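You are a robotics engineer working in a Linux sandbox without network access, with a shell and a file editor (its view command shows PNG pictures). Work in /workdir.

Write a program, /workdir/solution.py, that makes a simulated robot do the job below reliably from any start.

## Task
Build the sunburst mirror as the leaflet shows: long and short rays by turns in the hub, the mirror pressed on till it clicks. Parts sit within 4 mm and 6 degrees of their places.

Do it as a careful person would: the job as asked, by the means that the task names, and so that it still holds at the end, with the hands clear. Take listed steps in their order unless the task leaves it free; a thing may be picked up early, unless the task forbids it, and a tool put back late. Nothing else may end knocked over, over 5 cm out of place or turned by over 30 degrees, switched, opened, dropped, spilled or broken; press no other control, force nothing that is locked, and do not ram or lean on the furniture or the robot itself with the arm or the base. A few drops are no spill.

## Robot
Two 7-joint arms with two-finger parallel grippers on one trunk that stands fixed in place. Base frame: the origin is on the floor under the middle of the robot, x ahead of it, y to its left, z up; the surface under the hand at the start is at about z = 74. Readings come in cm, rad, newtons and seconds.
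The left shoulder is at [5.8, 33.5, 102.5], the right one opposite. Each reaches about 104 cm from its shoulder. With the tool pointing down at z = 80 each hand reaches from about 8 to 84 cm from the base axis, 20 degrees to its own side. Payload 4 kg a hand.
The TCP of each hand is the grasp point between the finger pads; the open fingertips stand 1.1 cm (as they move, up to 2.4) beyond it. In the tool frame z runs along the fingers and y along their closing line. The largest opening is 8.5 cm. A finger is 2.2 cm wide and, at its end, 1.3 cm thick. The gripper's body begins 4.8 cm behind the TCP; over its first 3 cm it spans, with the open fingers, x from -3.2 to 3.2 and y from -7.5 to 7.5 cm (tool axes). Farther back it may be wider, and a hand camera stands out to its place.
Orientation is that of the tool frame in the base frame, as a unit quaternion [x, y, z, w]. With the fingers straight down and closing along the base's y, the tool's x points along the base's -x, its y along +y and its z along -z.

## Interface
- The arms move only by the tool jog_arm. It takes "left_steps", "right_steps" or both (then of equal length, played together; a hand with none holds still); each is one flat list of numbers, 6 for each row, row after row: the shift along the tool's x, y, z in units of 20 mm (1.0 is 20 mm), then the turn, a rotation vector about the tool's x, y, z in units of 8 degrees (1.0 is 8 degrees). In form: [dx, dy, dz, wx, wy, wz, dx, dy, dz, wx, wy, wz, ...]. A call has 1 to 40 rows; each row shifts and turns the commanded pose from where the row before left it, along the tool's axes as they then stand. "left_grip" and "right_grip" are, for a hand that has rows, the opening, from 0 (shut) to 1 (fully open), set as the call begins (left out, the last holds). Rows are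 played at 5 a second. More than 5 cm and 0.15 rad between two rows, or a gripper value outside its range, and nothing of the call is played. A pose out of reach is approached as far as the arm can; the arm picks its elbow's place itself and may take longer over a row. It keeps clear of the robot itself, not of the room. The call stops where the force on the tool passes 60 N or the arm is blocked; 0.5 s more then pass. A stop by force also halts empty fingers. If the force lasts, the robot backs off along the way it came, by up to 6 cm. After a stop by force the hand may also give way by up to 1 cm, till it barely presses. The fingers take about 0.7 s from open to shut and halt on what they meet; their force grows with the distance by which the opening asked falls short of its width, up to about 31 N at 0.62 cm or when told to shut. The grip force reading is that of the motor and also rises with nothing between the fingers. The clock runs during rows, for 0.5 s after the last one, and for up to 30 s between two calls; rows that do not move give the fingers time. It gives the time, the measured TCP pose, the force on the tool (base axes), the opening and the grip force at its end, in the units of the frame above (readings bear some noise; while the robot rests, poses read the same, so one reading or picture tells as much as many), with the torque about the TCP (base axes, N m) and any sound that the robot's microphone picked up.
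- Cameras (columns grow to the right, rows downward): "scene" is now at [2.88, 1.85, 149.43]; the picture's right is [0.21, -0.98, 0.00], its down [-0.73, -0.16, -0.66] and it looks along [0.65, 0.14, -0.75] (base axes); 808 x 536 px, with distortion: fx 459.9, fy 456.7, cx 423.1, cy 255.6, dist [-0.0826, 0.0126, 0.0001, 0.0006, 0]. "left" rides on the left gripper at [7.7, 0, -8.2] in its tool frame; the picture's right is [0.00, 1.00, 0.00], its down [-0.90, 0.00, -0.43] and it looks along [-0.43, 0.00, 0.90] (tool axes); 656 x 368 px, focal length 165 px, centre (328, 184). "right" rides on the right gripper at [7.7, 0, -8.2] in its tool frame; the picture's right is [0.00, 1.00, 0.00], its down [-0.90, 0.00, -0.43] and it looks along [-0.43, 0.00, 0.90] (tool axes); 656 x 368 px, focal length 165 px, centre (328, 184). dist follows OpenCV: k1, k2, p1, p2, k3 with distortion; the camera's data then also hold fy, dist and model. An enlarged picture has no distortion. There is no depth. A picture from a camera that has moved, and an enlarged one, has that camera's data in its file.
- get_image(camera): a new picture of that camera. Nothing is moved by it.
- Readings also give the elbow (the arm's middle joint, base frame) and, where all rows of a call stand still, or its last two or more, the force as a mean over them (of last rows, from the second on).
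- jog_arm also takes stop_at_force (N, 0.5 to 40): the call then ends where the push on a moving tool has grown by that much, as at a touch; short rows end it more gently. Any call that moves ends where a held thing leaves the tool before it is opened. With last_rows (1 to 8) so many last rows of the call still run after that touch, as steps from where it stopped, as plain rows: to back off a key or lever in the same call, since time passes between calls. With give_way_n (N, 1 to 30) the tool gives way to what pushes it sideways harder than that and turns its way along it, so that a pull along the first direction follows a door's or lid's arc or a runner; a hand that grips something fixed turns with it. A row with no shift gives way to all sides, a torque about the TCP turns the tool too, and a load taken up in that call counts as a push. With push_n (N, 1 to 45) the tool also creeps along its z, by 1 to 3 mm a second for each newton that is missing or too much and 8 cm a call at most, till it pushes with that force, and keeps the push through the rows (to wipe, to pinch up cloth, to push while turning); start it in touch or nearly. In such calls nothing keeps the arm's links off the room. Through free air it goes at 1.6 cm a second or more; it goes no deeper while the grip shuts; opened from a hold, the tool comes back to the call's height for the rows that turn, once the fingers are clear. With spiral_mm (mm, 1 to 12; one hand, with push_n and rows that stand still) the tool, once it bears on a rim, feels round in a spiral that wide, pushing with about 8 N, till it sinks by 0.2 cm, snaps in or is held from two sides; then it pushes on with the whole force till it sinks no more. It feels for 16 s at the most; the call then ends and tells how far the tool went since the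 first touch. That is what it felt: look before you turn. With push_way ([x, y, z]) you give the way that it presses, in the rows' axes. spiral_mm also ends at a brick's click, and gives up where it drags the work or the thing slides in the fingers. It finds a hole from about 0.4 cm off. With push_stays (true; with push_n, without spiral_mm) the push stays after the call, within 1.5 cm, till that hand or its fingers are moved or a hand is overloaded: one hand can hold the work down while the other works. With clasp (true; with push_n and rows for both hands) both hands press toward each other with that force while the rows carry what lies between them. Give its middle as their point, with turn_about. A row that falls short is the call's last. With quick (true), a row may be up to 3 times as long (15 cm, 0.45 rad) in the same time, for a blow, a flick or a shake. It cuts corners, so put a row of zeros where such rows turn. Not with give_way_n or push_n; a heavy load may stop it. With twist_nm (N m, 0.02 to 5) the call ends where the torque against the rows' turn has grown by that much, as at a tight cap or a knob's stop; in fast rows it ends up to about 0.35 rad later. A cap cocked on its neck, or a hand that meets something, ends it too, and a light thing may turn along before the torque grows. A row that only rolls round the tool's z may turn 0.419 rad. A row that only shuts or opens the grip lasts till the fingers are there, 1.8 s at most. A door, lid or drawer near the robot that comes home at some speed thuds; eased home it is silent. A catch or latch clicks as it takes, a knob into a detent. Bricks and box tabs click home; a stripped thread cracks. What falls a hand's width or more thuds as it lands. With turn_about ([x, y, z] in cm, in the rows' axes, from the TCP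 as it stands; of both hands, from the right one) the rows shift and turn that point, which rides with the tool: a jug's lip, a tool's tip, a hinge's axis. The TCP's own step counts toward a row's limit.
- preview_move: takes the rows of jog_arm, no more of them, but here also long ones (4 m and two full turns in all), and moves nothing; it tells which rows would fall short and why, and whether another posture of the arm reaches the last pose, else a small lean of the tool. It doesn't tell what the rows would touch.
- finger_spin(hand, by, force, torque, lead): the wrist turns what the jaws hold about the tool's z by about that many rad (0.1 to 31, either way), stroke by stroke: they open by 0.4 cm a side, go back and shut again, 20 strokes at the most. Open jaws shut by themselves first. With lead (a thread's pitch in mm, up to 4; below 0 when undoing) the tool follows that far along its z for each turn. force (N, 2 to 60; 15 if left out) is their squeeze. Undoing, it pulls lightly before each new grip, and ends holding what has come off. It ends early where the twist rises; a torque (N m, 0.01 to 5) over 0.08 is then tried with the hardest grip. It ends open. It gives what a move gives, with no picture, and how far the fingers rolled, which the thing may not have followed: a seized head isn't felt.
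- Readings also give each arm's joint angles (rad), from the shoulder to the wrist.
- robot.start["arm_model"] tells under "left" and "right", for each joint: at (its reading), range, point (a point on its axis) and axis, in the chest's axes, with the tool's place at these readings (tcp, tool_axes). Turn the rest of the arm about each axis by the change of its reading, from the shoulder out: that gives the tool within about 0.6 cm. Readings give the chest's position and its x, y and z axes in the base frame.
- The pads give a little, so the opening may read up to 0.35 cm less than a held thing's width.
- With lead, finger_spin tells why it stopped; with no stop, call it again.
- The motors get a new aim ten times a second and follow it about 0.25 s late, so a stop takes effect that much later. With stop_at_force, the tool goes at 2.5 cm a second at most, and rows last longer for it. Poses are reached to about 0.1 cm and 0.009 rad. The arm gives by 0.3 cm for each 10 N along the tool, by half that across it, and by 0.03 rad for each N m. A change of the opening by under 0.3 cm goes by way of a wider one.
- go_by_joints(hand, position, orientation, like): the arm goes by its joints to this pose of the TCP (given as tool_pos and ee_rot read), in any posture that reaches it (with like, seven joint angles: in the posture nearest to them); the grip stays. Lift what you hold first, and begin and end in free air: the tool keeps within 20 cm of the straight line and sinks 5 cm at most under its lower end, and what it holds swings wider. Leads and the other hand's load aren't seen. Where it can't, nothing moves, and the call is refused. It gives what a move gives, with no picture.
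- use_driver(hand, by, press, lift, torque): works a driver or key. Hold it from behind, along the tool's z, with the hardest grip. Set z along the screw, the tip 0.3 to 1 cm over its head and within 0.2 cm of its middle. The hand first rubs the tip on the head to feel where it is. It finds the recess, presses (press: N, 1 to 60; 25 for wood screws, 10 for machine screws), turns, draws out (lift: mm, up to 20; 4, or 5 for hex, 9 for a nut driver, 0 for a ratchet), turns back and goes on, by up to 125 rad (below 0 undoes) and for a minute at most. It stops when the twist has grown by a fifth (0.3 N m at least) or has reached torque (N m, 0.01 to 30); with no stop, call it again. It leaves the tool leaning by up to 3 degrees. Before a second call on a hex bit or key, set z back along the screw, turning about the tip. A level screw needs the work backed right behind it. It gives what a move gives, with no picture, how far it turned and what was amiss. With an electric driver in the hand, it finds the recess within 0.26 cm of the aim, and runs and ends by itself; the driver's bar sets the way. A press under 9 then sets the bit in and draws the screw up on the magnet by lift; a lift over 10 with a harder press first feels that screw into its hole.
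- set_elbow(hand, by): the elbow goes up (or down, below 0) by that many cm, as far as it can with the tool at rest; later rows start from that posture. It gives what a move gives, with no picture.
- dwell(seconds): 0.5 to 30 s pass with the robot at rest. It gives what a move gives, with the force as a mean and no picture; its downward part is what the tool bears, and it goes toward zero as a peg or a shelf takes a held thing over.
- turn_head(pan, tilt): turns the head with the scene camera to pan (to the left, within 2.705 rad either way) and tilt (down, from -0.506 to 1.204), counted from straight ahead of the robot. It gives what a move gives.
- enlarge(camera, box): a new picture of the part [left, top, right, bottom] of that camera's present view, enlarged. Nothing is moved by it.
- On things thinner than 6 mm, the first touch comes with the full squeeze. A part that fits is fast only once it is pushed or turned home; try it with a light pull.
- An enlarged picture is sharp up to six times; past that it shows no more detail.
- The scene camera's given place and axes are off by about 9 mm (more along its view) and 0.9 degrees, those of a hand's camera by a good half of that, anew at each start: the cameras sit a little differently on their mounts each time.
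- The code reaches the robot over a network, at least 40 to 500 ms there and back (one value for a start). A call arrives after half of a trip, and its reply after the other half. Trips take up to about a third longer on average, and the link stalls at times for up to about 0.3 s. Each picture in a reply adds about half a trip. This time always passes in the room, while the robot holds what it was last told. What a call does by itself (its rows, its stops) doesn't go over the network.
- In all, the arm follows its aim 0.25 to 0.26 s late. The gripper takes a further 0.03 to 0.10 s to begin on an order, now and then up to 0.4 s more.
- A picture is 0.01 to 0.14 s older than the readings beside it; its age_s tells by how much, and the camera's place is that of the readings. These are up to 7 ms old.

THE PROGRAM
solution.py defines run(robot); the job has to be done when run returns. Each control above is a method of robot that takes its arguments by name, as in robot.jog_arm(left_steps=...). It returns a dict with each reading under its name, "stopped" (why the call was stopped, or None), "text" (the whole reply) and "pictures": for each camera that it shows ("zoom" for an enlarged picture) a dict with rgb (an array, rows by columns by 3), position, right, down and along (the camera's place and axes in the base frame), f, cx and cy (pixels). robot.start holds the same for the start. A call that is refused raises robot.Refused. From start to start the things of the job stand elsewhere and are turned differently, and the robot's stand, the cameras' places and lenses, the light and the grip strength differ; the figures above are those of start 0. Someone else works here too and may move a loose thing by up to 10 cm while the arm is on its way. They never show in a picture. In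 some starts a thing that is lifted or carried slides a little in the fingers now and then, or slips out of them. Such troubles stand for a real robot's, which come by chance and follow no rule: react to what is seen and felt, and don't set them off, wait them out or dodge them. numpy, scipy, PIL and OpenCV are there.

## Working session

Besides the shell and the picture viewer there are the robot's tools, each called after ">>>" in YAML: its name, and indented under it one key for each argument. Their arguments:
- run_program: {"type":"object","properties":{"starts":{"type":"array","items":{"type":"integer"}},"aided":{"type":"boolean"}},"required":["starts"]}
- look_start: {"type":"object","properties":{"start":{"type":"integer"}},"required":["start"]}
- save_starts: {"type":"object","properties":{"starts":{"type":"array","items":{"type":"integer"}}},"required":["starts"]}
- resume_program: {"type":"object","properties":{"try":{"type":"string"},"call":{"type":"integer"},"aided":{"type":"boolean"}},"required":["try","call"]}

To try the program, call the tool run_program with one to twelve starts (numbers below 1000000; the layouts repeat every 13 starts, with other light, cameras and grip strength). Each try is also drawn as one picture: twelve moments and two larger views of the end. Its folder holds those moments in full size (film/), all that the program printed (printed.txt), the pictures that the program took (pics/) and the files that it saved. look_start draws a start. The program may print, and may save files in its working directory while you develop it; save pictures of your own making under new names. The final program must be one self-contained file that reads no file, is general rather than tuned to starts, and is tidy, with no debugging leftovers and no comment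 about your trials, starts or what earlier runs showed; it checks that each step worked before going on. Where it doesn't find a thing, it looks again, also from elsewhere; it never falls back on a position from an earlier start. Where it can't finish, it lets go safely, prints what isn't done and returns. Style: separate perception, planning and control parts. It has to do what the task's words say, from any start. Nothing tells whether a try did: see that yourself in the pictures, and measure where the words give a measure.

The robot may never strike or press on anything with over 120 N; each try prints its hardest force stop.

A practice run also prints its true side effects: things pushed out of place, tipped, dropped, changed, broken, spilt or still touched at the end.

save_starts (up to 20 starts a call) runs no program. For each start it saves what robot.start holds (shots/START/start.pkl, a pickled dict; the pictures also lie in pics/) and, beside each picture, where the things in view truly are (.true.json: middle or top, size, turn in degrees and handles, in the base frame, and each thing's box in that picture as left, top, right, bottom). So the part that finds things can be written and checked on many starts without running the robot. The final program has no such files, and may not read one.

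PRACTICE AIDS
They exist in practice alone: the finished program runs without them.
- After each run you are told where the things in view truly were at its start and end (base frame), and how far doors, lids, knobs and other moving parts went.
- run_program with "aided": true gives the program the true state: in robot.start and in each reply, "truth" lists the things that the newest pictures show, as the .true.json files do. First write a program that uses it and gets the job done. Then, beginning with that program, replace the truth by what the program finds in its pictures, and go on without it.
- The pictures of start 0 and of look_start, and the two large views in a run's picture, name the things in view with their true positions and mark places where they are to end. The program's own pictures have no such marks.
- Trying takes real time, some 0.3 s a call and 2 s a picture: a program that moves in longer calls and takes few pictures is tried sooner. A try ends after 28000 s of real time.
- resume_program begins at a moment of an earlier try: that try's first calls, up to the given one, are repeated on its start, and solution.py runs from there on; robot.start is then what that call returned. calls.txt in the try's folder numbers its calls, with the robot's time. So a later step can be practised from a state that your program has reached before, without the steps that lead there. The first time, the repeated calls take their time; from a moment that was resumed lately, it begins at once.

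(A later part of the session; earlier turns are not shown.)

View /tmp/m0.png

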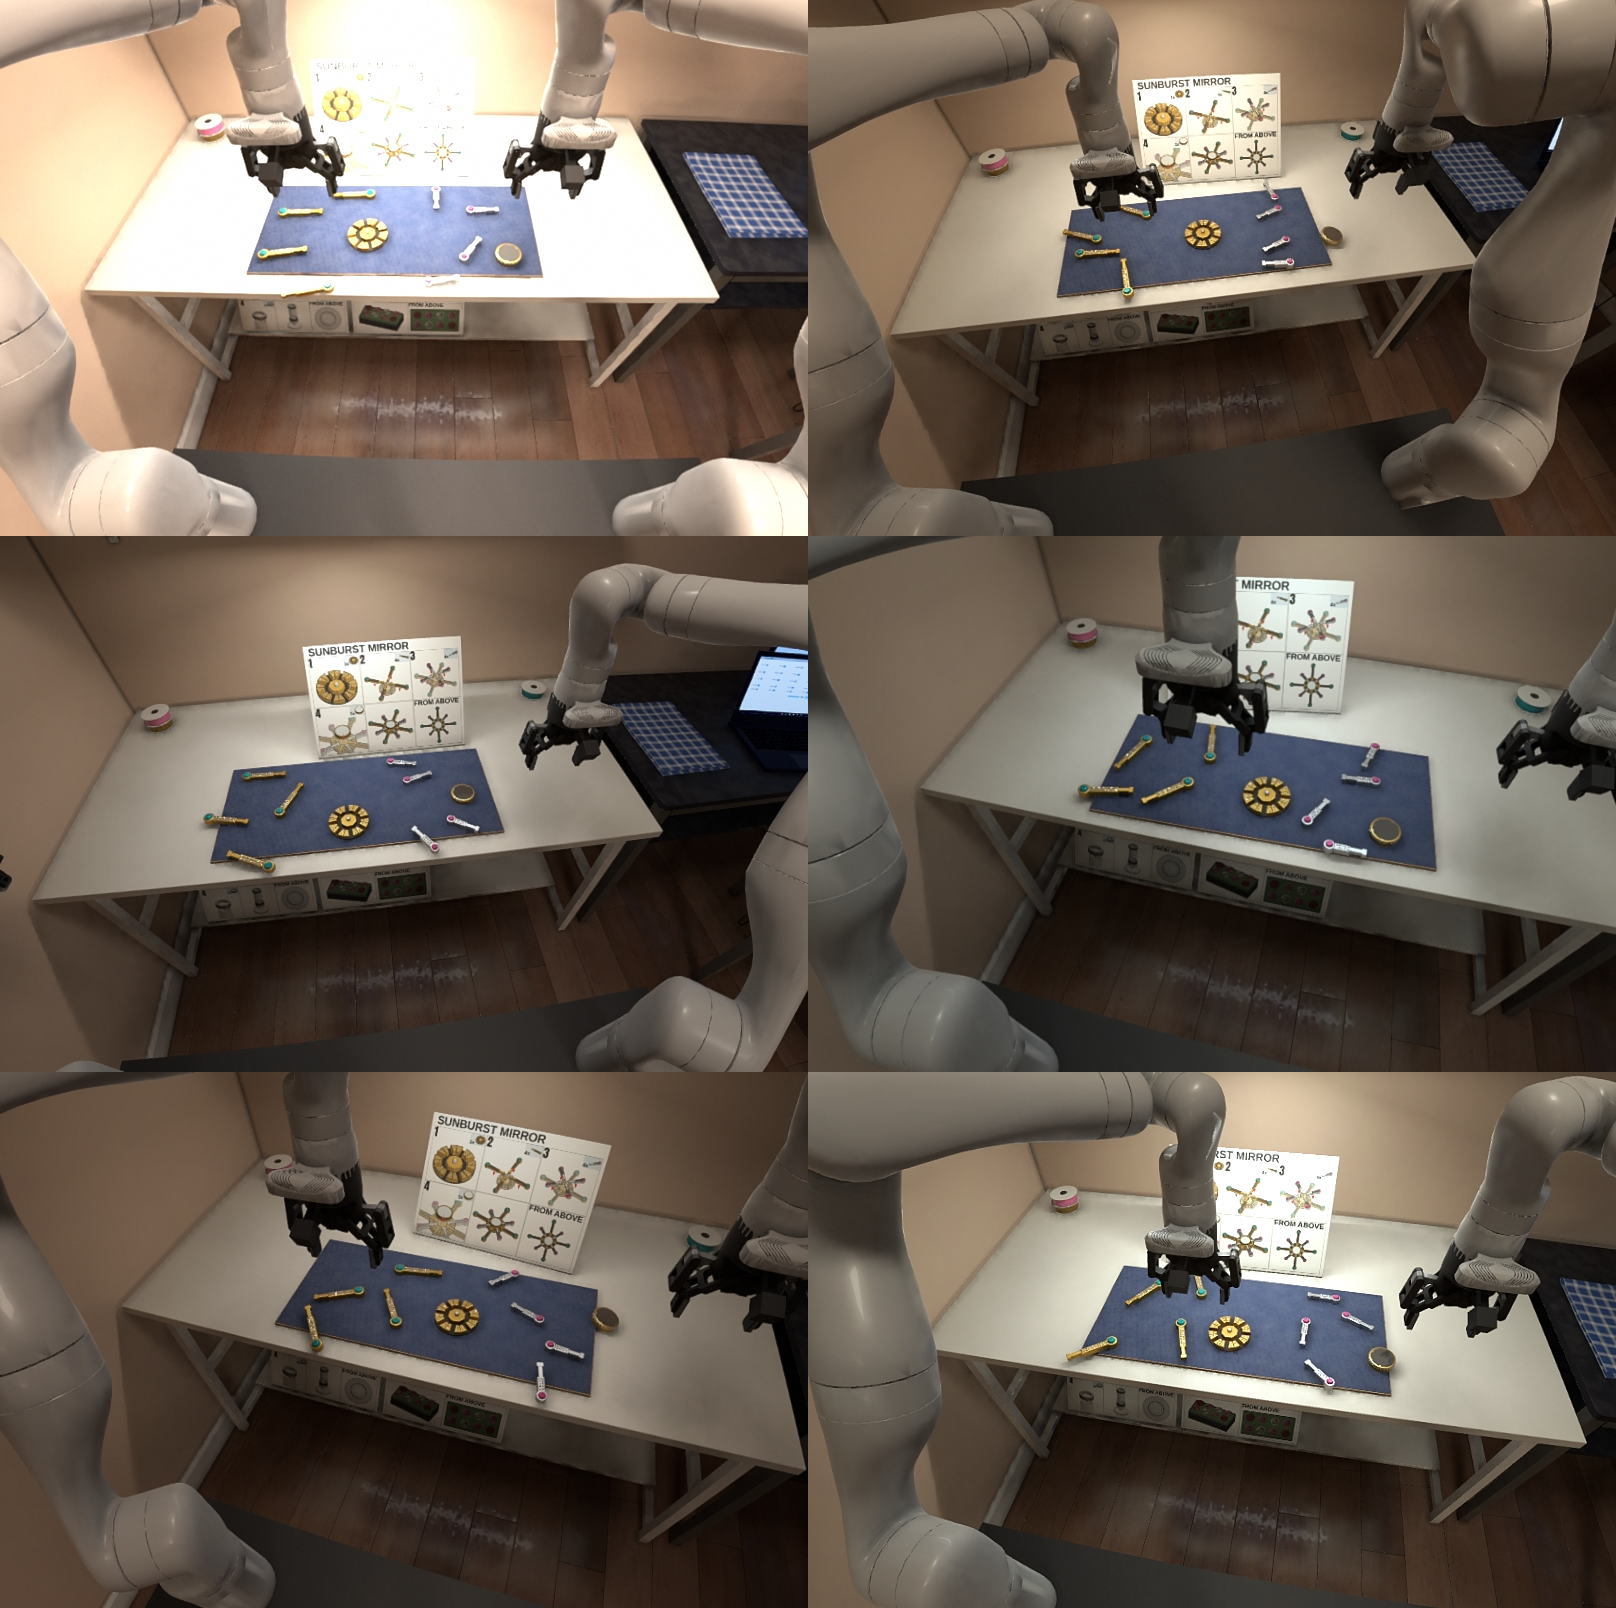

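View /tmp/m1.png

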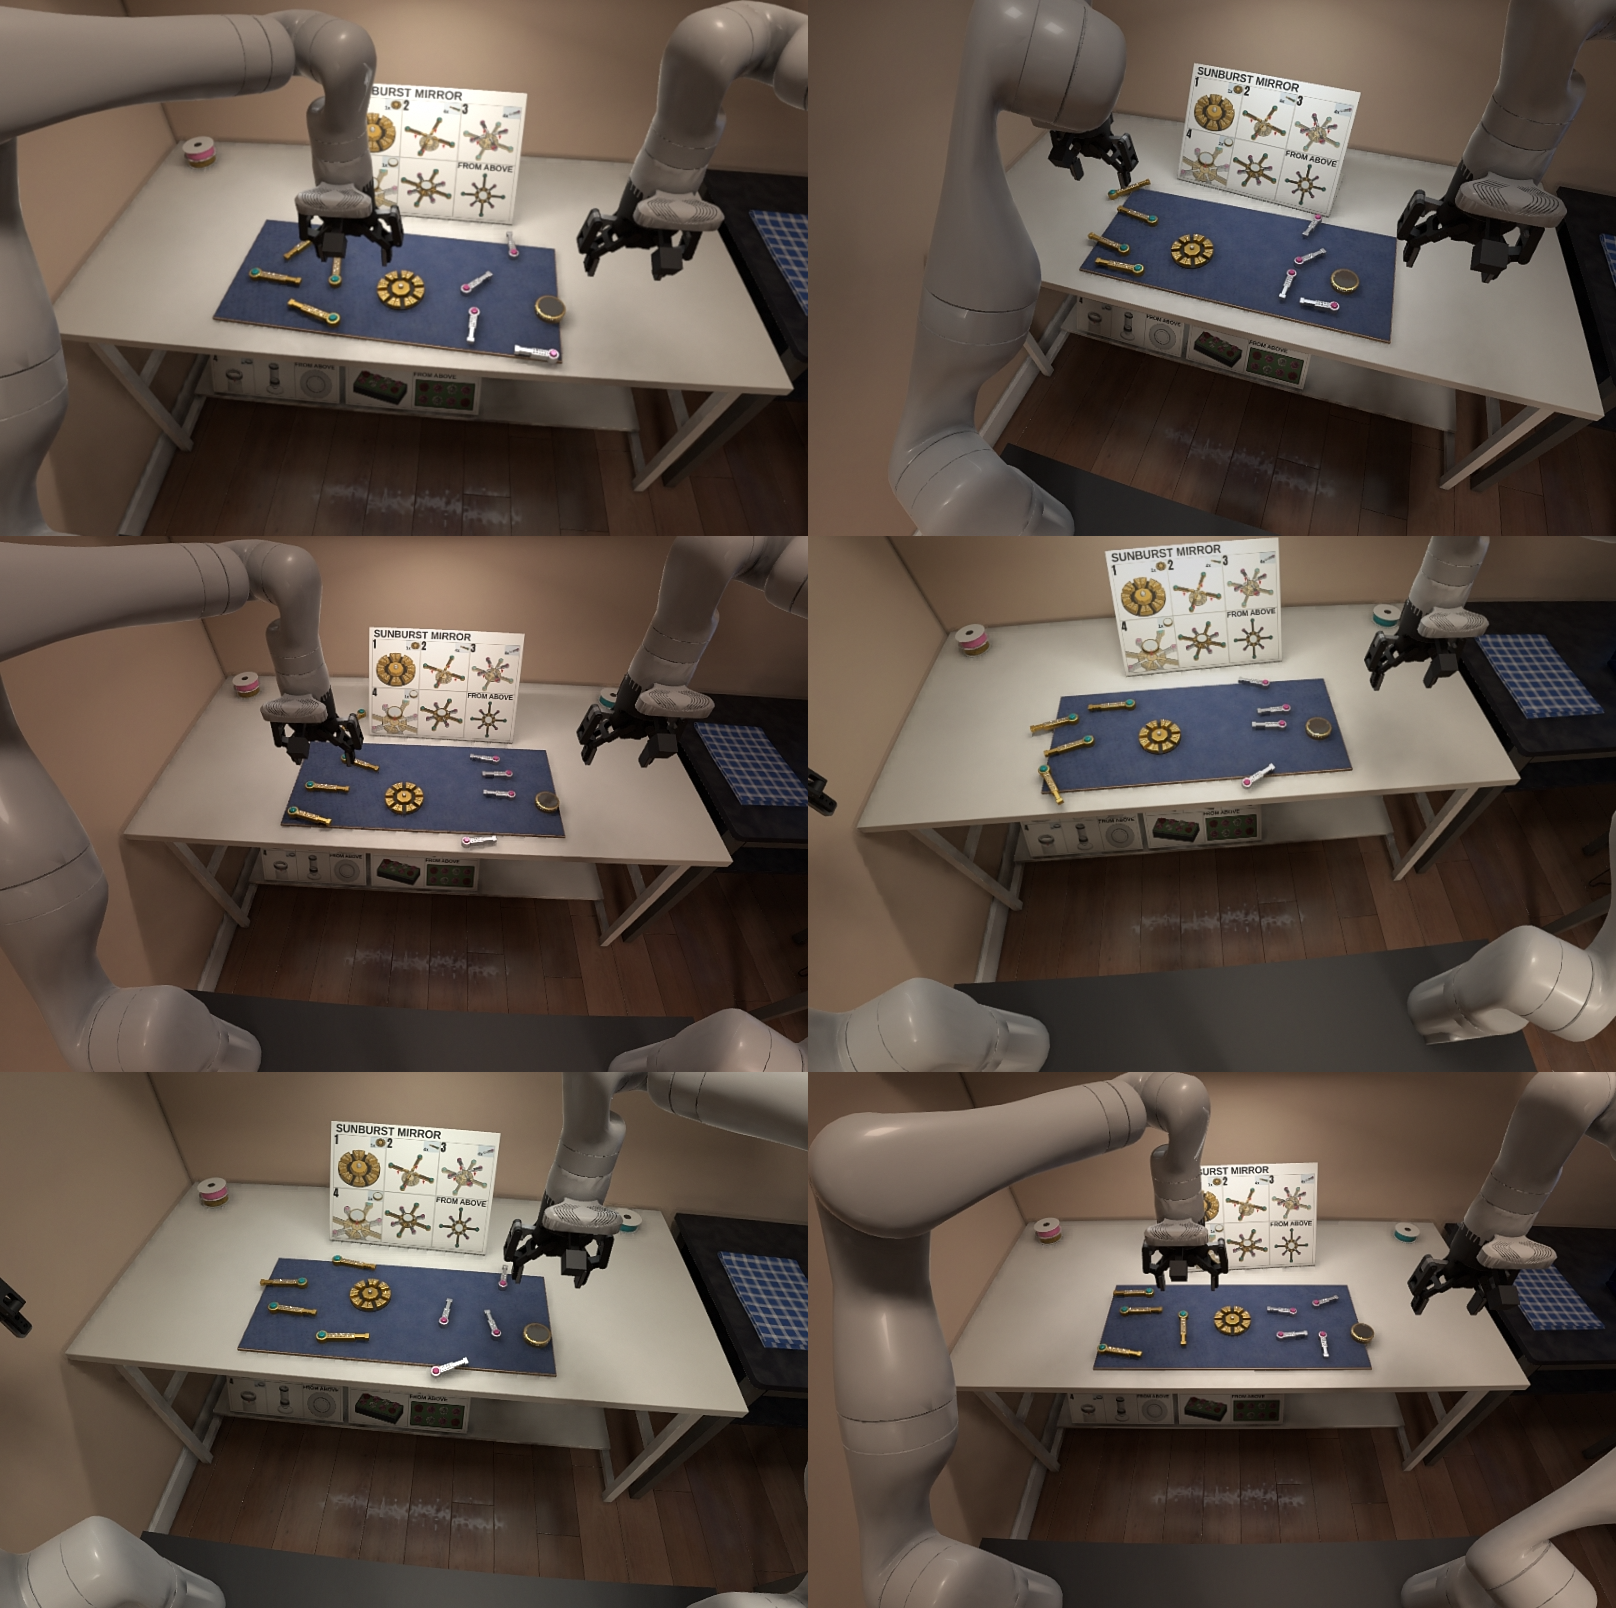

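```bash
cd /workdir; cat > solution.py <<'E'
import numpy as np
def run(robot):
    r=robot.enlarge(camera="scene",box=[325,115,505,260])
    print(r['text']); print({k:(v if k!='rgb' else v.shape) for k,v in r['pictures']['zoom'].items()})
    for b in ([330,130,400,192],[380,130,450,195],[430,135,500,197],[330,186,400,248],[375,188,445,250],[425,190,495,252],[340,270,400,318],[300,320,380,350],[420,345,480,385],[510,315,565,355]):
        r=robot.enlarge(camera="scene",box=b)
        print({k:(v if k!='rgb' else v.shape) for k,v in r['pictures']['zoom'].items()})
E
python3 -c "
from PIL import Image
im=Image.open('/workdir/shots/11/pics/000_scene.png'); print(im.size)
"; cat shots/11/pics/000_scene.true.json
```

```text
(808, 536)
{"time_s": 0.0, "things": [{"name": "sunburst hub", "centre": [72.7, 17.3, 75.9], "size": [9.6, 9.6, 2.2], "yaw": 113.0, "tilt": 0, "foot_top_z": [74.8, 77.0], "box": [350, 207, 391, 240]}, {"name": "long ray", "centre": [59.4, 21.1, 75.8], "size": [11.4, 2.6, 2.0], "yaw": 95.0, "tilt": 0, "foot_top_z": [74.8, 76.7], "box": [316, 258, 370, 272]}, {"name": "short ray", "centre": [53.8, -2.2, 75.6], "size": [8.0, 2.2, 2.0], "yaw": 114.0, "tilt": 17, "foot_top_z": [73.9, 77.3], "box": [431, 285, 469, 307]}, {"name": "long ray", "centre": [66.0, 34.2, 75.8], "size": [11.4, 2.6, 2.0], "yaw": 86.0, "tilt": 0, "foot_top_z": [74.8, 76.7], "box": [268, 230, 317, 244]}, {"name": "short ray", "centre": [66.3, -11.1, 75.8], "size": [8.0, 2.2, 2.0], "yaw": -163.0, "tilt": 0, "foot_top_z": [74.8, 76.8], "box": [484, 238, 502, 269]}, {"name": "long ray", "centre": [74.5, 38.7, 75.8], "size": [11.4, 2.6, 2.0], "yaw": -85.0, "tilt": 0, "foot_top_z": [74.8, 76.7], "box": [260, 206, 308, 217]}, {"name": "short ray", "centre": [68.7, -0.8, 75.8], "size": [8.0,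 2.2, 2.0], "yaw": 172.0, "tilt": 0, "foot_top_z": [74.8, 76.8], "box": [438, 226, 453, 257]}, {"name": "long ray", "centre": [83.1, 23.3, 75.8], "size": [11.4, 2.6, 2.0], "yaw": 80.0, "tilt": 0, "foot_top_z": [74.8, 76.7], "box": [332, 183, 377, 199]}, {"name": "short ray", "centre": [82.0, -14.1, 75.8], "size": [8.0, 2.2, 2.0], "yaw": 173.0, "tilt": 0, "foot_top_z": [74.8, 76.8], "box": [498, 193, 508, 219]}, {"name": "round mirror", "centre": [64.2, -20.8, 75.6], "size": [5.8, 5.8, 1.6], "yaw": -41.0, "tilt": 0, "foot_top_z": [74.8, 76.4], "box": [523, 251, 551, 276]}, {"name": "sunburst mirror project board", "centre": [69.5, 9.5, 74.4], "size": [68.0, 30.0, 0.8], "yaw": -90.0, "tilt": 0, "foot_top_z": [74.0, 74.8], "box": [237, 185, 557, 305]}]}
```

>>> look_start:
  start: 11

```text
time_s: 0.0
left_tool_pos: [30.76, 57.46, 108.84]
left_ee_rot: [0.0, 1.0, 0.0, 0.0]
left_force: [0.6, -0.2, 0.0]
left_torque: [-0.02, 0.0, 0.02]
left_gripper_width: 8.53
left_grip_force: 0.0
left_joint angles: [-0.766, 0.087, 0.019, 1.63, -0.002, 1.424, -2.356]
left_elbow: [8.29, 35.67, 144.47]
right_tool_pos: [52.04, -15.62, 103.93]
right_ee_rot: [0.0, 1.0, 0.0, 0.0]
right_force: [0.2, -0.6, -0.2]
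right_torque: [-0.01, -0.01, 0.02]
right_gripper_width: 8.52
right_grip_force: 0.1
right_joint angles: [0.003, 0.52, -0.613, 1.281, 0.293, 1.428, 2.548]
right_elbow: [26.69, -33.7, 139.12]
chest position: [-0.01, 0.0, 102.47]
chest axes: [[1.0, -0.0004, 0.0], [0.0004, 1.0, 0.0], [0.0, 0.0, 1.0]]
head pan, tilt: [0.087, 0.862]
pictures: runs/002_start11/pics/000_scene.png, runs/002_start11/pics/000_right.png, runs/002_start11/pics/000_left.png
```

```bash
cd /workdir; cat > solution.py <<'E'
import numpy as np
def run(robot):
    r=robot.enlarge(camera="scene",box=[325,45,505,190])
    print(r['text']); print({k:(v if k!='rgb' else v.shape) for k,v in r['pictures']['zoom'].items()})
    for b in ([325,60,445,135],[385,60,505,135],[325,115,445,190],[385,115,505,190],[330,195,410,250],[305,245,385,285],[420,275,480,315],[505,240,565,285]):
        r=robot.enlarge(camera="scene",box=b)
        print({k:(v if k!='rgb' else v.shape) for k,v in r['pictures']['zoom'].items()})
E
```

```text
(no output)
```

>>> run_program:
  starts: [11]

```text
start 11: the program ran to its end; ended at 2 s after 9 calls; force stops 0; side effects: none; picture: runs/003_start11/film.png
truly, at the start (base frame, cm): sunburst hub middle [72.7, 17.3, 75.9], turned 113.0 degrees; long ray middle [59.4, 21.1, 75.8], turned 95.0 degrees; short ray middle [53.8, -2.2, 75.6], turned 114.0 degrees; long ray middle [66.0, 34.2, 75.8], turned 86.0 degrees; short ray middle [66.3, -11.1, 75.8], turned -163.0 degrees; long ray middle [74.5, 38.7, 75.8], turned -85.0 degrees; short ray middle [68.7, -0.8, 75.8], turned 172.0 degrees; long ray middle [83.1, 23.3, 75.8], turned 80.0 degrees; short ray middle [82.0, -14.1, 75.8], turned 173.0 degrees; round mirror middle [64.2, -20.8, 75.6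], turned -41.0 degrees; sunburst mirror project board middle [69.5, 9.5, 74.4], turned -90.0 degrees
truly, at the end (base frame, cm): sunburst hub middle [72.7, 17.3, 75.9], turned 113.0 degrees; long ray middle [59.4, 21.1, 75.8], turned 95.0 degrees; short ray middle [53.8, -2.2, 75.6], turned 114.0 degrees; long ray middle [66.0, 34.2, 75.8], turned 86.0 degrees; short ray middle [66.3, -11.1, 75.8], turned -163.0 degrees; long ray middle [74.5, 38.7, 75.8], turned -85.0 degrees; short ray middle [68.7, -0.8, 75.8], turned 172.0 degrees; long ray middle [83.1, 23.3, 75.8], turned 80.0 degrees; short ray middle [82.0, -14.1, 75.8], turned 173.0 degrees; round mirror middle [64.2, -20.8, 75.6], turned -41.0 degrees; sunburst mirror project board middle [69.5, 9.5, 74.4], turned -90.0 degrees
3.57 times; it has an f, cx and cy of its own
{'position': array([  2.95,   0.75, 149.31]), 'right': array([ 0.0873, -0.9962,  0.    ]), 'down': array([-0.7562, -0.0663, -0.6509]), 'along': array([ 0.6485,  0.0568, -0.7591]), 'f': 1557.9, 'cx': 434.0, 'cy': 774.5, 'age_s': 0.031, 'rgb': (539, 808, 3)}
{'position': array([  2.95,   0.75, 149.31]), 'right': array([ 0.0873, -0.9962,  0.    ]), 'down': array([-0.7562, -0.0663, -0.6509]), 'along': array([ 0.6484,  0.0568, -0.7591]), 'f': 2880.7, 'cx': 661.2, 'cy': 1335.8, 'age_s': 0.037, 'rgb': (539, 808, 3)}
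{'position': array([  2.95,   0.75, 149.31]), 'right': array([ 0.0873, -0.9962,  0.    ]), 'down': array([-0.7562, -0.0663, -0.6509]), 'along': array([ 0.6484,  0.0568, -0.7591]), 'f': 2885.1, 'cx': 256.6, 'cy': 1336.2, 'age_s': 0.02, 'rgb': (539, 808, 3)}
{'position': array([  2.95,   0.75, 149.31]), 'right': array([ 0.0873, -0.9962,  0.    ]), 'down': array([-0.7562, -0.0663, -0.6509]), 'along': array([ 0.6484,  0.0568, -0.7591]), 'f': 2905.4, 'cx': 661.2, 'cy': 966.3, 'age_s': 0.039, 'rgb': (539, 808, 3)}
{'position': array([  2.95,   0.75, 149.31]), 'right': array([ 0.0873, -0.9962,  0.    ]), 'down': array([-0.7562, -0.0663, -0.6509]), 'along': array([ 0.6484,  0.0568, -0.7591]), 'f': 2910.0, 'cx': 256.3, 'cy': 966.5, 'age_s': 0.035, 'rgb': (539, 808, 3)}
{'position': array([  2.95,   0.75, 149.31]), 'right': array([ 0.0873, -0.9962,  0.    ]), 'down': array([-0.7562, -0.0663, -0.6509]), 'along': array([ 0.6484,  0.0568, -0.7591]), 'f': 4224.3, 'cx': 920.0, 'cy': 592.8, 'age_s': 0.031, 'rgb': (539, 808, 3)}
{'position': array([  2.95,   0.75, 149.31]), 'right': array([ 0.0873, -0.9962,  0.    ]), 'down': array([-0.7562, -0.0663, -0.6509]), 'along': array([ 0.6484,  0.0568, -0.7591]), 'f': 4368.4, 'cx': 1189.1, 'cy': 174.2, 'age_s': 0.041, 'rgb': (539, 808, 3)}
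{'position': array([  2.95,   0.75, 149.31]), 'right': array([ 0.0873, -0.9962,  0.    ]), 'down': array([-0.7562, -0.0663, -0.6509]), 'along': array([ 0.6484,  0.0568, -0.7591]), 'f': 5810.9, 'cx': 45.4, 'cy': -259.3, 'age_s': 0.037, 'rgb': (539, 808, 3)}
{'position': array([  2.95,   0.75, 149.31]), 'right': array([ 0.0873, -0.9962,  0.    ]), 'down': array([-0.7562, -0.0663, -0.6509]), 'along': array([ 0.6484,  0.0568, -0.7591]), 'f': 5146.4, 'cx': -922.6, 'cy': 186.9, 'age_s': 0.023, 'rgb': (539, 808, 3)}
```

View /workdir/runs/002_start11/pics/000_scene.png

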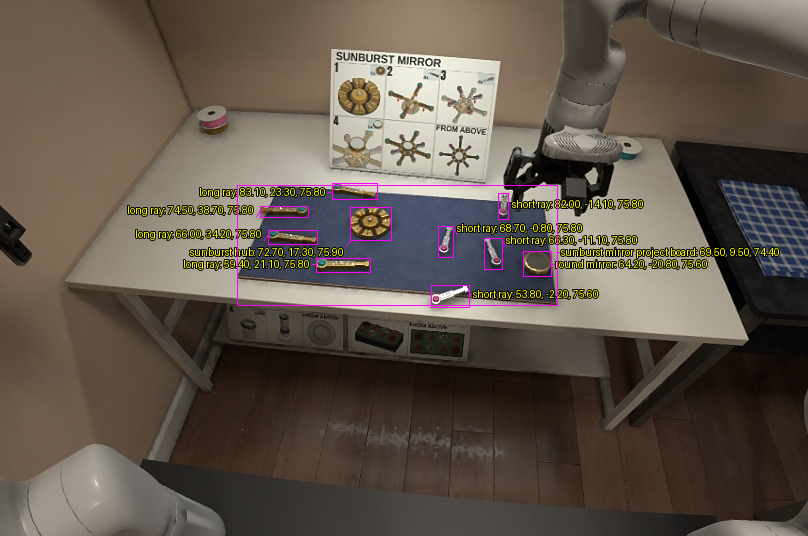

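```bash
cd /workdir/runs/003_start11; ls -R; cat calls.txt; python3 -c "
from PIL import Image
import glob
fs=sorted(glob.glob('pics/*zoom*.png'))
for k,sel in enumerate((fs[1:5],fs[5:9])):
    W=Image.new('RGB',(808*2,539*2))
    for i,f in enumerate(sel): W.paste(Image.open(f),((i%2)*808,(i//2)*539))
    W.save(f'/tmp/m{k}.png')
"
```

```text
.:
calls.txt
film
film.png
pics
printed.txt
solution.py

./film:
00_0s.png
01_0s.png
02_0s.png
03_0s.png
04_0s.png
05_0s.png
06_2s.png
07_2s.png
08_2s.png
09_2s.png
10_2s.png
11_2s.png

./pics:
000_left.json
000_left.png
000_right.json
000_right.png
000_scene.json
000_scene.png
001_zoom.json
001_zoom.png
002_zoom.json
002_zoom.png
003_zoom.json
003_zoom.png
004_zoom.json
004_zoom.png
005_zoom.json
005_zoom.png
006_zoom.json
006_zoom.png
007_zoom.json
007_zoom.png
008_zoom.json
008_zoom.png
009_zoom.json
009_zoom.png
1 0.1 s enlarge
2 0.4 s enlarge
3 0.6 s enlarge
4 0.8 s enlarge
5 1.1 s enlarge
6 1.3 s enlarge
7 1.5 s enlarge
8 1.8 s enlarge
9 2.0 s enlarge
```

View /tmp/m0.png

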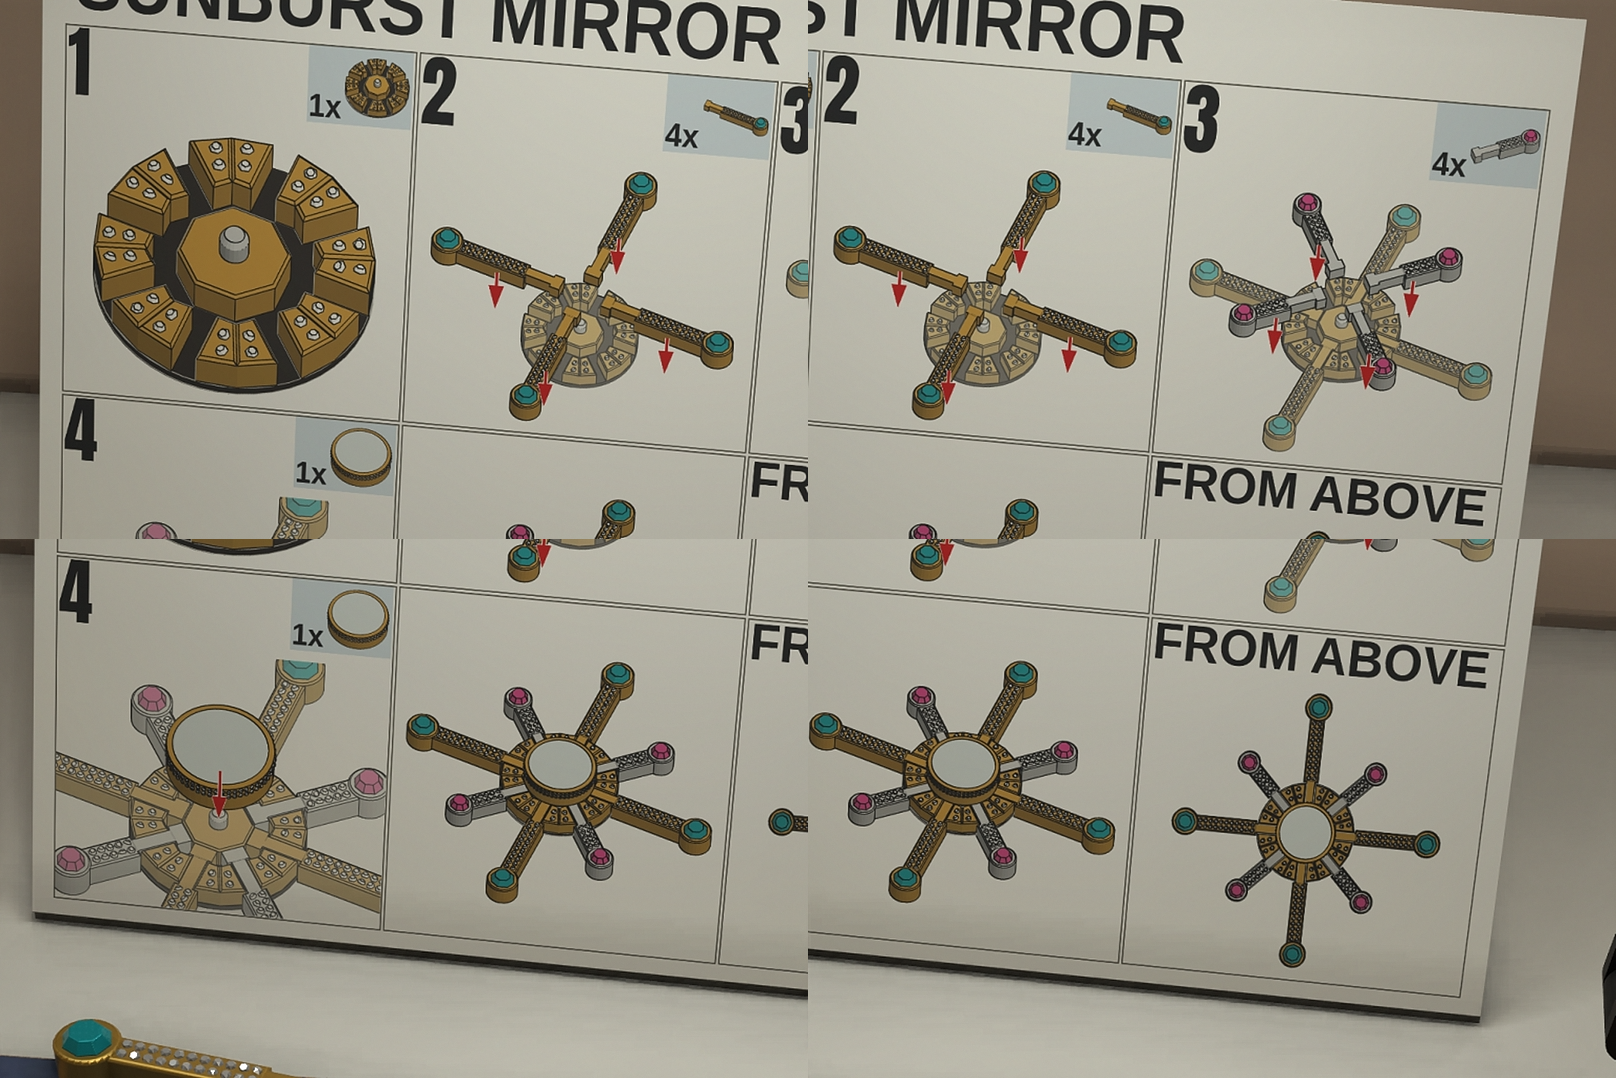

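View /tmp/m1.png

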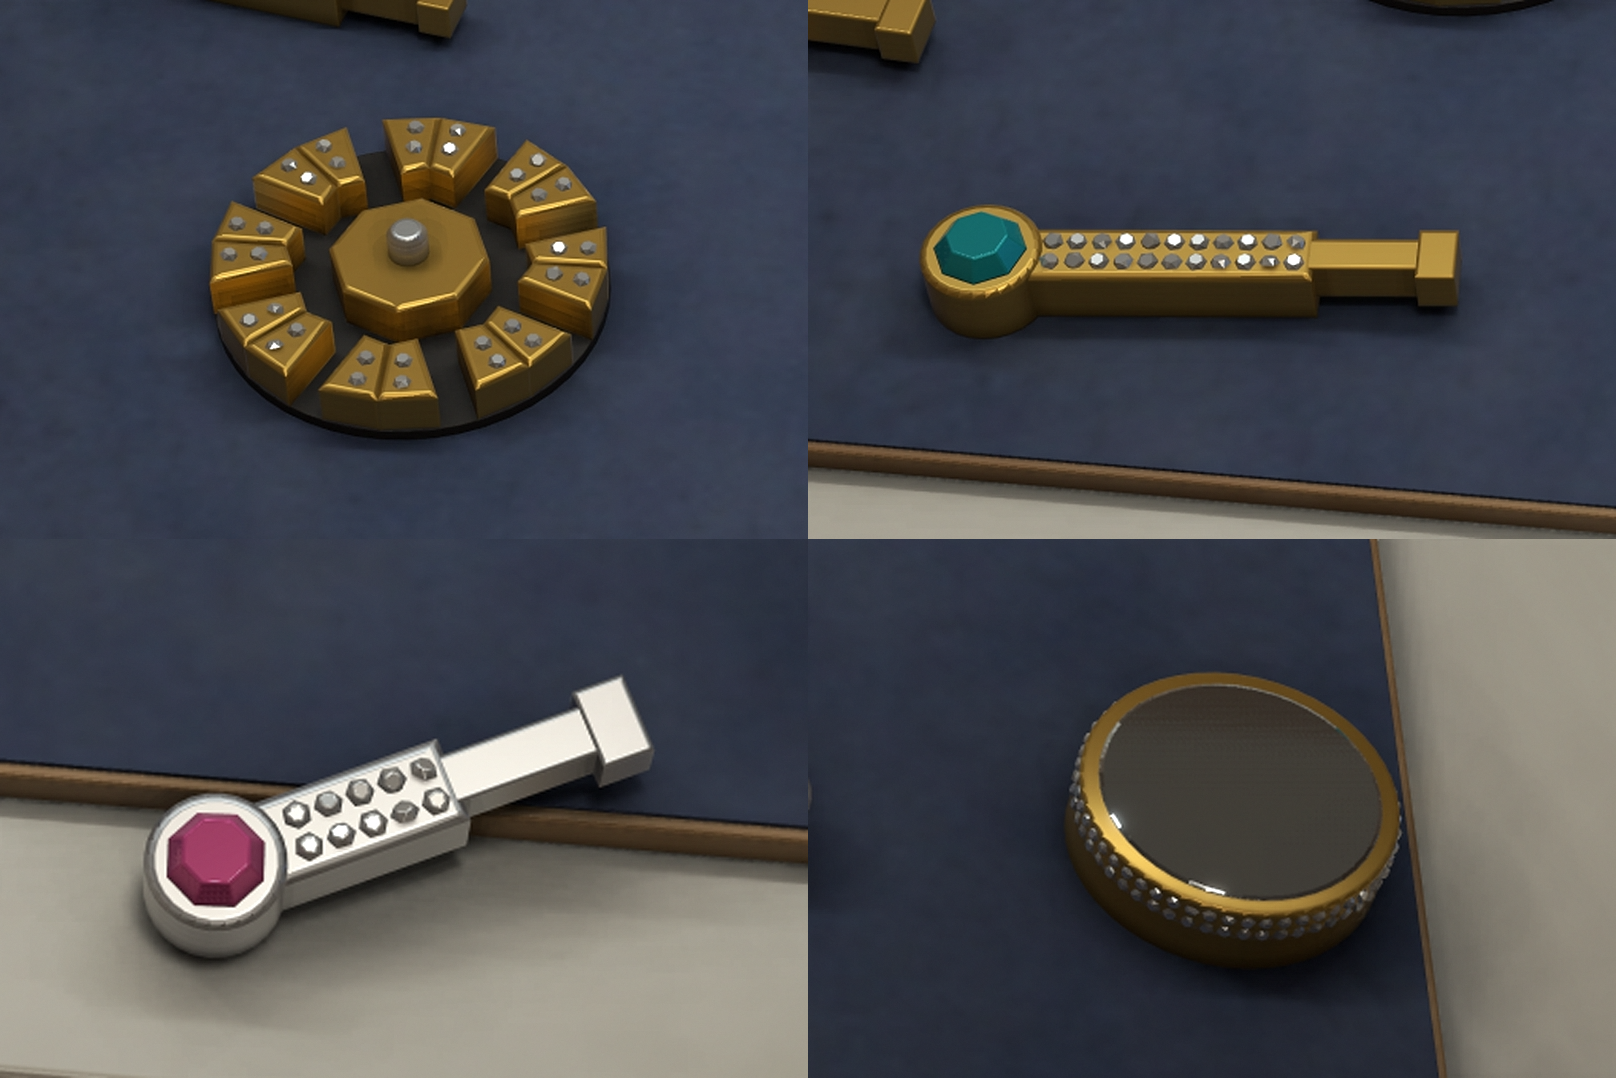

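```bash
cd /workdir; python3 -c "
import pickle, numpy as np
from scipy.spatial.transform import Rotation as R
np.set_printoptions(precision=4,suppress=True)
for s in range(13):
    d=pickle.load(open(f'shots/{s}/start.pkl','rb'))
    for h in ('left','right'):
        Rm=R.from_quat(d[h+'_ee_rot']).as_matrix(); p=d['pictures'][h]
        print(s,h,d[h+'_ee_rot'],Rm.T@(p['position']-np.array(d[h+'_tool_pos'])),Rm.T@p['right'],Rm.T@p['along'], d[h+'_joint angles'])
"
cat > solution.py <<'E'
import numpy as np, pickle, time
from scipy.spatial.transform import Rotation as R
def pose(r,h): return np.array(r[h+'_tool_pos']), R.from_quat(r[h+'_ee_rot']).as_matrix()
def ori(yaw,pitch=0):
    # yaw: direction of tool +x (camera side) in base
    c,s=np.cos(yaw),np.sin(yaw)
    return np.array([[c,s,0],[s,-c,0],[0,0,-1.]])@R.from_rotvec([0,pitch,0]).as_matrix()
def move(robot,r,h,p,Rt,**kw):
    p0,R0=pose(r,h)
    rv=R.from_matrix(R0.T@Rt).as_rotvec()
    n=int(max(1,np.ceil(np.linalg.norm(p-p0)/3),np.ceil(np.linalg.norm(rv)/0.14)))
    rows=[];Rc=R0
    for i in range(n):
        rows+=list(Rc.T@(p-p0)/n/2)+list(rv/n/np.radians(8))
        Rc=Rc@R.from_rotvec(rv/n).as_matrix()
    r=robot.jog_arm(**{h+'_steps':[float(x) for x in rows]},**kw)
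    print('asked',p,'got',r[h+'_tool_pos'],'roterr',R.from_matrix(Rt.T@pose(r,h)[1]).as_rotvec().round(4),r['stopped'],list(r.get('pictures',{})),r[h+'_joint angles'],r['time_s'])
    return r
def run(robot):
    r=robot.start
    print([m for m in dir(robot) if not m.startswith('_')])
    T=r['truth']; print(T)
    hub=np.array([t for t in T if t['name']=='sunburst hub'][0]['centre'])
    log=[]
    r=move(robot,r,'right',np.array([40,-45,100.]),ori(np.pi))
    print(r['text']); print(r.keys())
    k=0
    for yaw,pitch,d,z in [(180,0,4,92),(180,0,6,82),(135,0,6,82),(90,0,6,82),(45,0,6,82),(90,0,4,90),(135,-15,0,85),(180,-25,0,82),(225,0,6,82),(270,0,6,82),(225,15,8,88),(180,0,4,92)]:
        y=np.radians(yaw)
        p=hub+np.array([-np.cos(y)*d,-np.sin(y)*d,0]); p[2]=z
        r=move(robot,r,'left',p,ori(y,np.radians(pitch)))
        im=robot.get_image(camera='left')
        if k==0: print(im['text'], im.keys())
        pic=im['pictures']['left']
        q=hub-pic['position']; zz=q@pic['along']; u=pic['cx']+pic['f']*(q@pic['right'])/zz; v=pic['cy']+pic['f']*(q@pic['down'])/zz
        w=pic['f']*6.5/zz
        box=[int(max(0,u-w)),int(max(0,v-w)),int(min(656,u+w)),int(min(368,v+w))]
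        z_=robot.enlarge(camera='left',box=box)
        if k==0: print(z_['text'], z_.keys())
        print(box,z_['pictures']['zoom']['f'],z_['pictures']['zoom']['rgb'].shape)
        log.append({a:b for a,b in r.items() if a!='pictures'})
        k+=1
    print(robot.preview_move(left_steps=[-10,0,0,0,0,0, -10,0,0,0,0,0])['text'])
    pickle.dump(log,open('log.pkl','wb'))
E
```

```text
0 left [0.0, 1.0, 0.0, 0.0] [ 7.65  0.05 -8.22] [0.     1.     0.0007] [-0.4316 -0.0007  0.902 ] [-0.457, 0.356, -1.147, 1.539, 0.325, 1.457, 2.44]
0 right [0.0, 1.0, 0.0, 0.0] [ 7.72  0.04 -8.1 ] [0.     1.     0.0006] [-0.4315 -0.0006  0.9021] [-0.206, 0.522, -0.834, 1.379, 0.384, 1.407, 2.517]
1 left [0.0, 1.0, 0.0, 0.0] [ 7.66  0.04 -8.19] [-0.0008  1.     -0.0003] [-0.4293  0.      0.9032] [-0.169, 0.431, -0.663, 1.388, 0.264, 1.41, 2.651]
1 right [0.001, 1.0, 0.0, 0.0] [ 7.7201  0.0446 -8.1   ] [ 0.001   1.     -0.0001] [-0.4292  0.0006  0.9032] [-0.141, 0.532, -0.791, 1.339, 0.374, 1.421, 2.508]
2 left [0.0, 1.0, 0.0, 0.0] [ 7.65 -0.02 -8.22] [0.0006 1.     0.0007] [-0.4302 -0.0003  0.9028] [0.12, 0.599, -0.572, 1.246, 0.316, 1.384, 2.471]
2 right [0.0, 1.0, 0.0, 0.001] [ 7.7038  0.04   -8.1254] [0.001 1.    0.001] [-0.4297 -0.0005  0.903 ] [0.531, 0.461, 0.939, 1.515, -0.377, 1.354, -2.704]
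3 left [0.001, 1.0, 0.0, 0.0] [ 7.6799 -0.0554 -8.22  ] [0.0008 1.     0.001 ] [-0.4305 -0.0005  0.9026] [-0.506, 0.098, 0.195, 1.719, -0.019, 1.326, -2.435]
3 right [0.001, 1.0, 0.0, 0.001] [ 7.6338 -0.0153 -8.1153] [0.001  1.     0.0001] [-0.4298  0.0003  0.903 ] [-0.677, 0.681, -1.154, 1.487, 0.625, 1.379, 2.63]
4 left [0.0, 1.0, 0.0, 0.0] [ 7.66  0.04 -8.18] [0.0003 1.     0.0002] [-0.432   0.      0.9019] [-0.127, 0.346, -0.824, 1.417, 0.253, 1.485, 2.454]
4 right [0.0, 1.0, 0.0, 0.001] [ 7.7238 -0.01   -8.1255] [-0.0008  1.     -0.0005] [-0.4309  0.0002  0.9024] [-0.529, 0.574, -1.045, 1.428, 0.496, 1.419, 2.621]
5 left [0.0, 1.0, 0.0, 0.001] [ 7.6235  0.05   -8.2353] [-0.0014  1.     -0.0017] [-0.4292  0.0009  0.9033] [-0.628, 0.44, -1.141, 1.473, 0.4, 1.48, 2.628]
5 right [0.001, 1.0, 0.0, 0.001] [ 7.7239  0.0345 -8.1055] [-0.0006  1.     -0.0032] [-0.4295  0.0026  0.9031] [-0.41, 0.546, -1.117, 1.368, 0.487, 1.518, 2.471]
6 left [0.0, 1.0, 0.0, 0.0] [ 7.74  0.05 -8.21] [0.0004 1.     0.0011] [-0.4283 -0.0008  0.9037] [0.04, 0.548, -0.56, 1.363, 0.29, 1.312, 2.534]
6 right [0.001, 1.0, 0.0, 0.001] [ 7.7337 -0.0355 -8.1055] [0.0013 1.     0.0008] [-0.4279 -0.0001  0.9039] [-0.454, 0.557, -1.112, 1.485, 0.501, 1.407, 2.463]
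7 left [0.0, 1.0, 0.0, 0.0] [ 7.64  0.08 -8.21] [0.0019 1.     0.0012] [-0.431  -0.0003  0.9023] [-0.002, 0.565, -0.63, 1.375, 0.333, 1.306, 2.501]
7 right [0.001, 1.0, 0.0, 0.001] [ 7.744   0.0345 -8.0655] [0.0029 1.     0.0007] [-0.4302  0.0006  0.9028] [-0.45, 0.567, -1.129, 1.47, 0.515, 1.426, 2.449]
8 left [0.001, 1.0, 0.0, 0.0] [ 7.59    0.0048 -8.21  ] [0.0023 1.     0.0003] [-0.4307  0.0008  0.9026] [0.358, 0.644, 1.014, 1.306, -0.538, 1.473, -2.532]
8 right [0.0, 1.0, 0.0, 0.0] [ 7.69  0.03 -8.11] [0.0011 1.     0.0004] [-0.4301  0.0001  0.9027] [0.094, 0.326, -0.552, 1.367, 0.169, 1.496, 2.506]
9 left [0.0, 1.0, 0.0, 0.0] [ 7.67  0.   -8.22] [-0.0009  1.     -0.0013] [-0.4303  0.0009  0.9027] [-0.173, 0.45, -0.658, 1.466, 0.278, 1.321, 2.637]
9 right [0.001, 1.0, 0.0, 0.001] [ 7.6838  0.0346 -8.1254] [ 0.0008  1.     -0.0014] [-0.4291  0.0016  0.9033] [-0.648, 0.553, -1.337, 1.445, 0.538, 1.555, 2.482]
10 left [0.0, 1.0, 0.0, 0.0] [ 7.74 -0.04 -8.22] [ 0.0007  1.     -0.0002] [-0.4302  0.0005  0.9027] [-0.501, 0.101, 0.211, 1.724, -0.023, 1.319, -2.424]
10 right [0.001, 1.0, 0.0, 0.001] [ 7.6637 -0.0553 -8.1253] [ 0.002   1.     -0.0001] [-0.4297  0.0009  0.903 ] [-0.63, 0.684, -1.168, 1.412, 0.627, 1.447, 2.616]
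11 left [0.0, 1.0, 0.0, 0.0] [ 7.73  0.04 -8.22] [ 0.0008  1.     -0.0015] [-0.4301  0.0017  0.9028] [-0.766, 0.087, 0.019, 1.63, -0.002, 1.424, -2.356]
11 right [0.0, 1.0, 0.0, 0.0] [ 7.7  -0.05 -8.12] [ 0.0007  1.     -0.0014] [-0.4299  0.0016  0.9029] [0.003, 0.52, -0.613, 1.281, 0.293, 1.428, 2.548]
12 left [0.0, 1.0, 0.0, 0.0] [ 7.64 -0.01 -8.25] [-0.0009  1.     -0.0015] [-0.4307  0.0009  0.9026] [0.232, 0.621, -0.497, 1.11, 0.283, 1.475, 2.466]
12 right [0.001, 1.0, 0.0, 0.001] [ 7.6839  0.0546 -8.1054] [-0.0002  1.     -0.0016] [-0.4302  0.0014  0.9028] [2.089, -0.665, 1.351, 1.614, 0.651, 1.67, 2.423]
```

>>> run_program:
  starts: [3]
  aided: true

```text
start 3: the program ran to its end; ended at 46 s after 38 calls; force stops 0; side effects: none; picture: runs/004_start3/film.png
truly, at the start (base frame, cm): sunburst hub middle [61.6, 6.9, 75.9], turned -129.0 degrees; long ray middle [53.3, 28.8, 75.6], turned -113.0 degrees; short ray middle [54.0, -10.4, 75.7], turned -141.0 degrees; long ray middle [65.7, 36.5, 75.8], turned 76.0 degrees; short ray middle [57.2, -19.7, 75.8], turned 57.0 degrees; long ray middle [70.3, 21.5, 75.8], turned 152.0 degrees; short ray middle [73.9, -11.1, 75.8], turned 107.0 degrees; long ray middle [80.0, 29.1, 75.8], turned 88.0 degrees; short ray middle [79.9, -7.5, 75.8], turned 75.0 degrees; round mirror middle [66.7, -21.7, 75.6], turned 120.0 degrees
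truly, at the end (base frame, cm): sunburst hub middle [61.6, 6.9, 75.9], turned -129.0 degrees; long ray middle [53.3, 28.8, 75.6], turned -113.0 degrees; short ray middle [54.0, -10.4, 75.7], turned -141.0 degrees; long ray middle [65.7, 36.5, 75.8], turned 76.0 degrees; short ray middle [57.2, -19.7, 75.8], turned 57.0 degrees; long ray middle [70.3, 21.5, 75.8], turned 152.0 degrees; short ray middle [73.9, -11.1, 75.8], turned 107.0 degrees; long ray middle [80.0, 29.1, 75.8], turned 88.0 degrees; short ray middle [79.9, -7.5, 75.8], turned 75.0 degrees; round mirror middle [66.7, -21.7, 75.6], turned 120.0 degrees; sunburst mirror project board middle [69.5, 4.5, 74.4], turned -90.0 degrees; sunburst mirror leaflet middle [96.0, -5.7, 87.3], turned -89.0 degrees
aken', 'truth', 'pictures'])
4.09 times; it has an f, cx and cy of its own dict_keys(['stopped', 'text', '4.09 times; it has an f, cx and cy of its own', 'truth', 'pictures'])
[280, 91, 371, 181] 673.6 (368, 656, 3)
asked [67.6  6.9 82. ] got [67.65, 6.85, 82.13] roterr [ 0.008 -0.006  0.004] None [] [0.78, 1.419, 1.672, 0.85, -1.529, 1.742, -3.056] 10.9
[252, 49, 408, 205] 388.6 (368, 656, 3)
asked [65.84264069  2.65735931 82.        ] got [65.96, 2.76, 81.98] roterr [-0.0037  0.0015  0.0005] None [] [0.836, 1.421, 1.667, 0.819, -1.522, 1.742, -2.361] 14.6
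[247, 48, 405, 205] 386.2 (368, 656, 3)
asked [61.6  0.9 82. ] got [61.54, 0.82, 81.97] roterr [-0.     -0.0028 -0.    ] None [] [0.972, 1.419, 1.679, 1.016, -1.501, 1.742, -1.515] 18.1
[249, 46, 407, 205] 381.3 (368, 656, 3)
asked [57.35735931  2.65735931 82.        ] got [57.36, 2.72, 81.94] roterr [-0.0003 -0.0045 -0.0005] None [] [1.079, 1.391, 1.655, 1.251, -1.428, 1.707, -0.599] 21.6
[249, 49, 406, 206] 386.2 (368, 656, 3)
asked [61.6  2.9 90. ] got [61.63, 2.89, 90.12] roterr [ 0.0028  0.0113 -0.0014] None [] [0.932, 1.265, 1.635, 0.942, -1.346, 1.803, -1.525] 25.2
[279, 87, 377, 185] 618.6 (368, 656, 3)
asked [61.6  6.9 85. ] got [61.54, 6.85, 84.94] roterr [ 0.0012 -0.006  -0.0054] None [] [1.037, 1.309, 1.637, 1.492, -1.569, 1.574, -1.895] 28.8
[268, 99, 390, 221] 496.9 (368, 656, 3)
asked [61.6  6.9 82. ] got [61.64, 6.94, 82.08] roterr [ 0.0004 -0.0032  0.002 ] None [] [1.255, 1.45, 1.707, 1.682, -1.625, 1.297, -2.679] 32.4
[254, 94, 401, 241] 412.4 (368, 656, 3)
asked [65.84264069 11.14264069 82.        ] got [63.22, 8.43, 81.99] roterr [ 0.1072 -0.2695  0.5001] None [] [1.119, 1.419, 1.688, 1.464, -1.491, 1.421, -3.06] 35.3
[243, 82, 396, 235] 396.2 (368, 656, 3)
asked [61.6 12.9 82. ] got [63.21, 8.4, 81.99] roterr [ 0.216  -0.2221  1.2795] None [] [1.121, 1.419, 1.688, 1.468, -1.492, 1.419, -3.058] 37.9
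[243, 82, 396, 235] 396.2 (368, 656, 3)
asked [67.25685425 12.55685425 88.        ] got [63.24, 8.27, 82.01] roterr [ 0.0364 -0.5189  0.5138] None [] [1.114, 1.428, 1.7, 1.454, -1.496, 1.44, -3.065] 40.4
[244, 83, 396, 235] 398.9 (368, 656, 3)
asked [65.6  6.9 92. ] got [65.45, 7.02, 91.65] roterr [ 0.004 -0.014 -0.   ] None [] [0.799, 1.325, 1.836, 0.852, -1.559, 1.918, -3.056] 44.0
[282, 88, 374, 180] 659.0 (368, 656, 3)
left hand would fall short: row 1, 2 (row 1: joint 7 at its end (1 is at the shoulder); short by 19.8 cm and 0.0 rad; no clear posture reaches the last pose from here)
```

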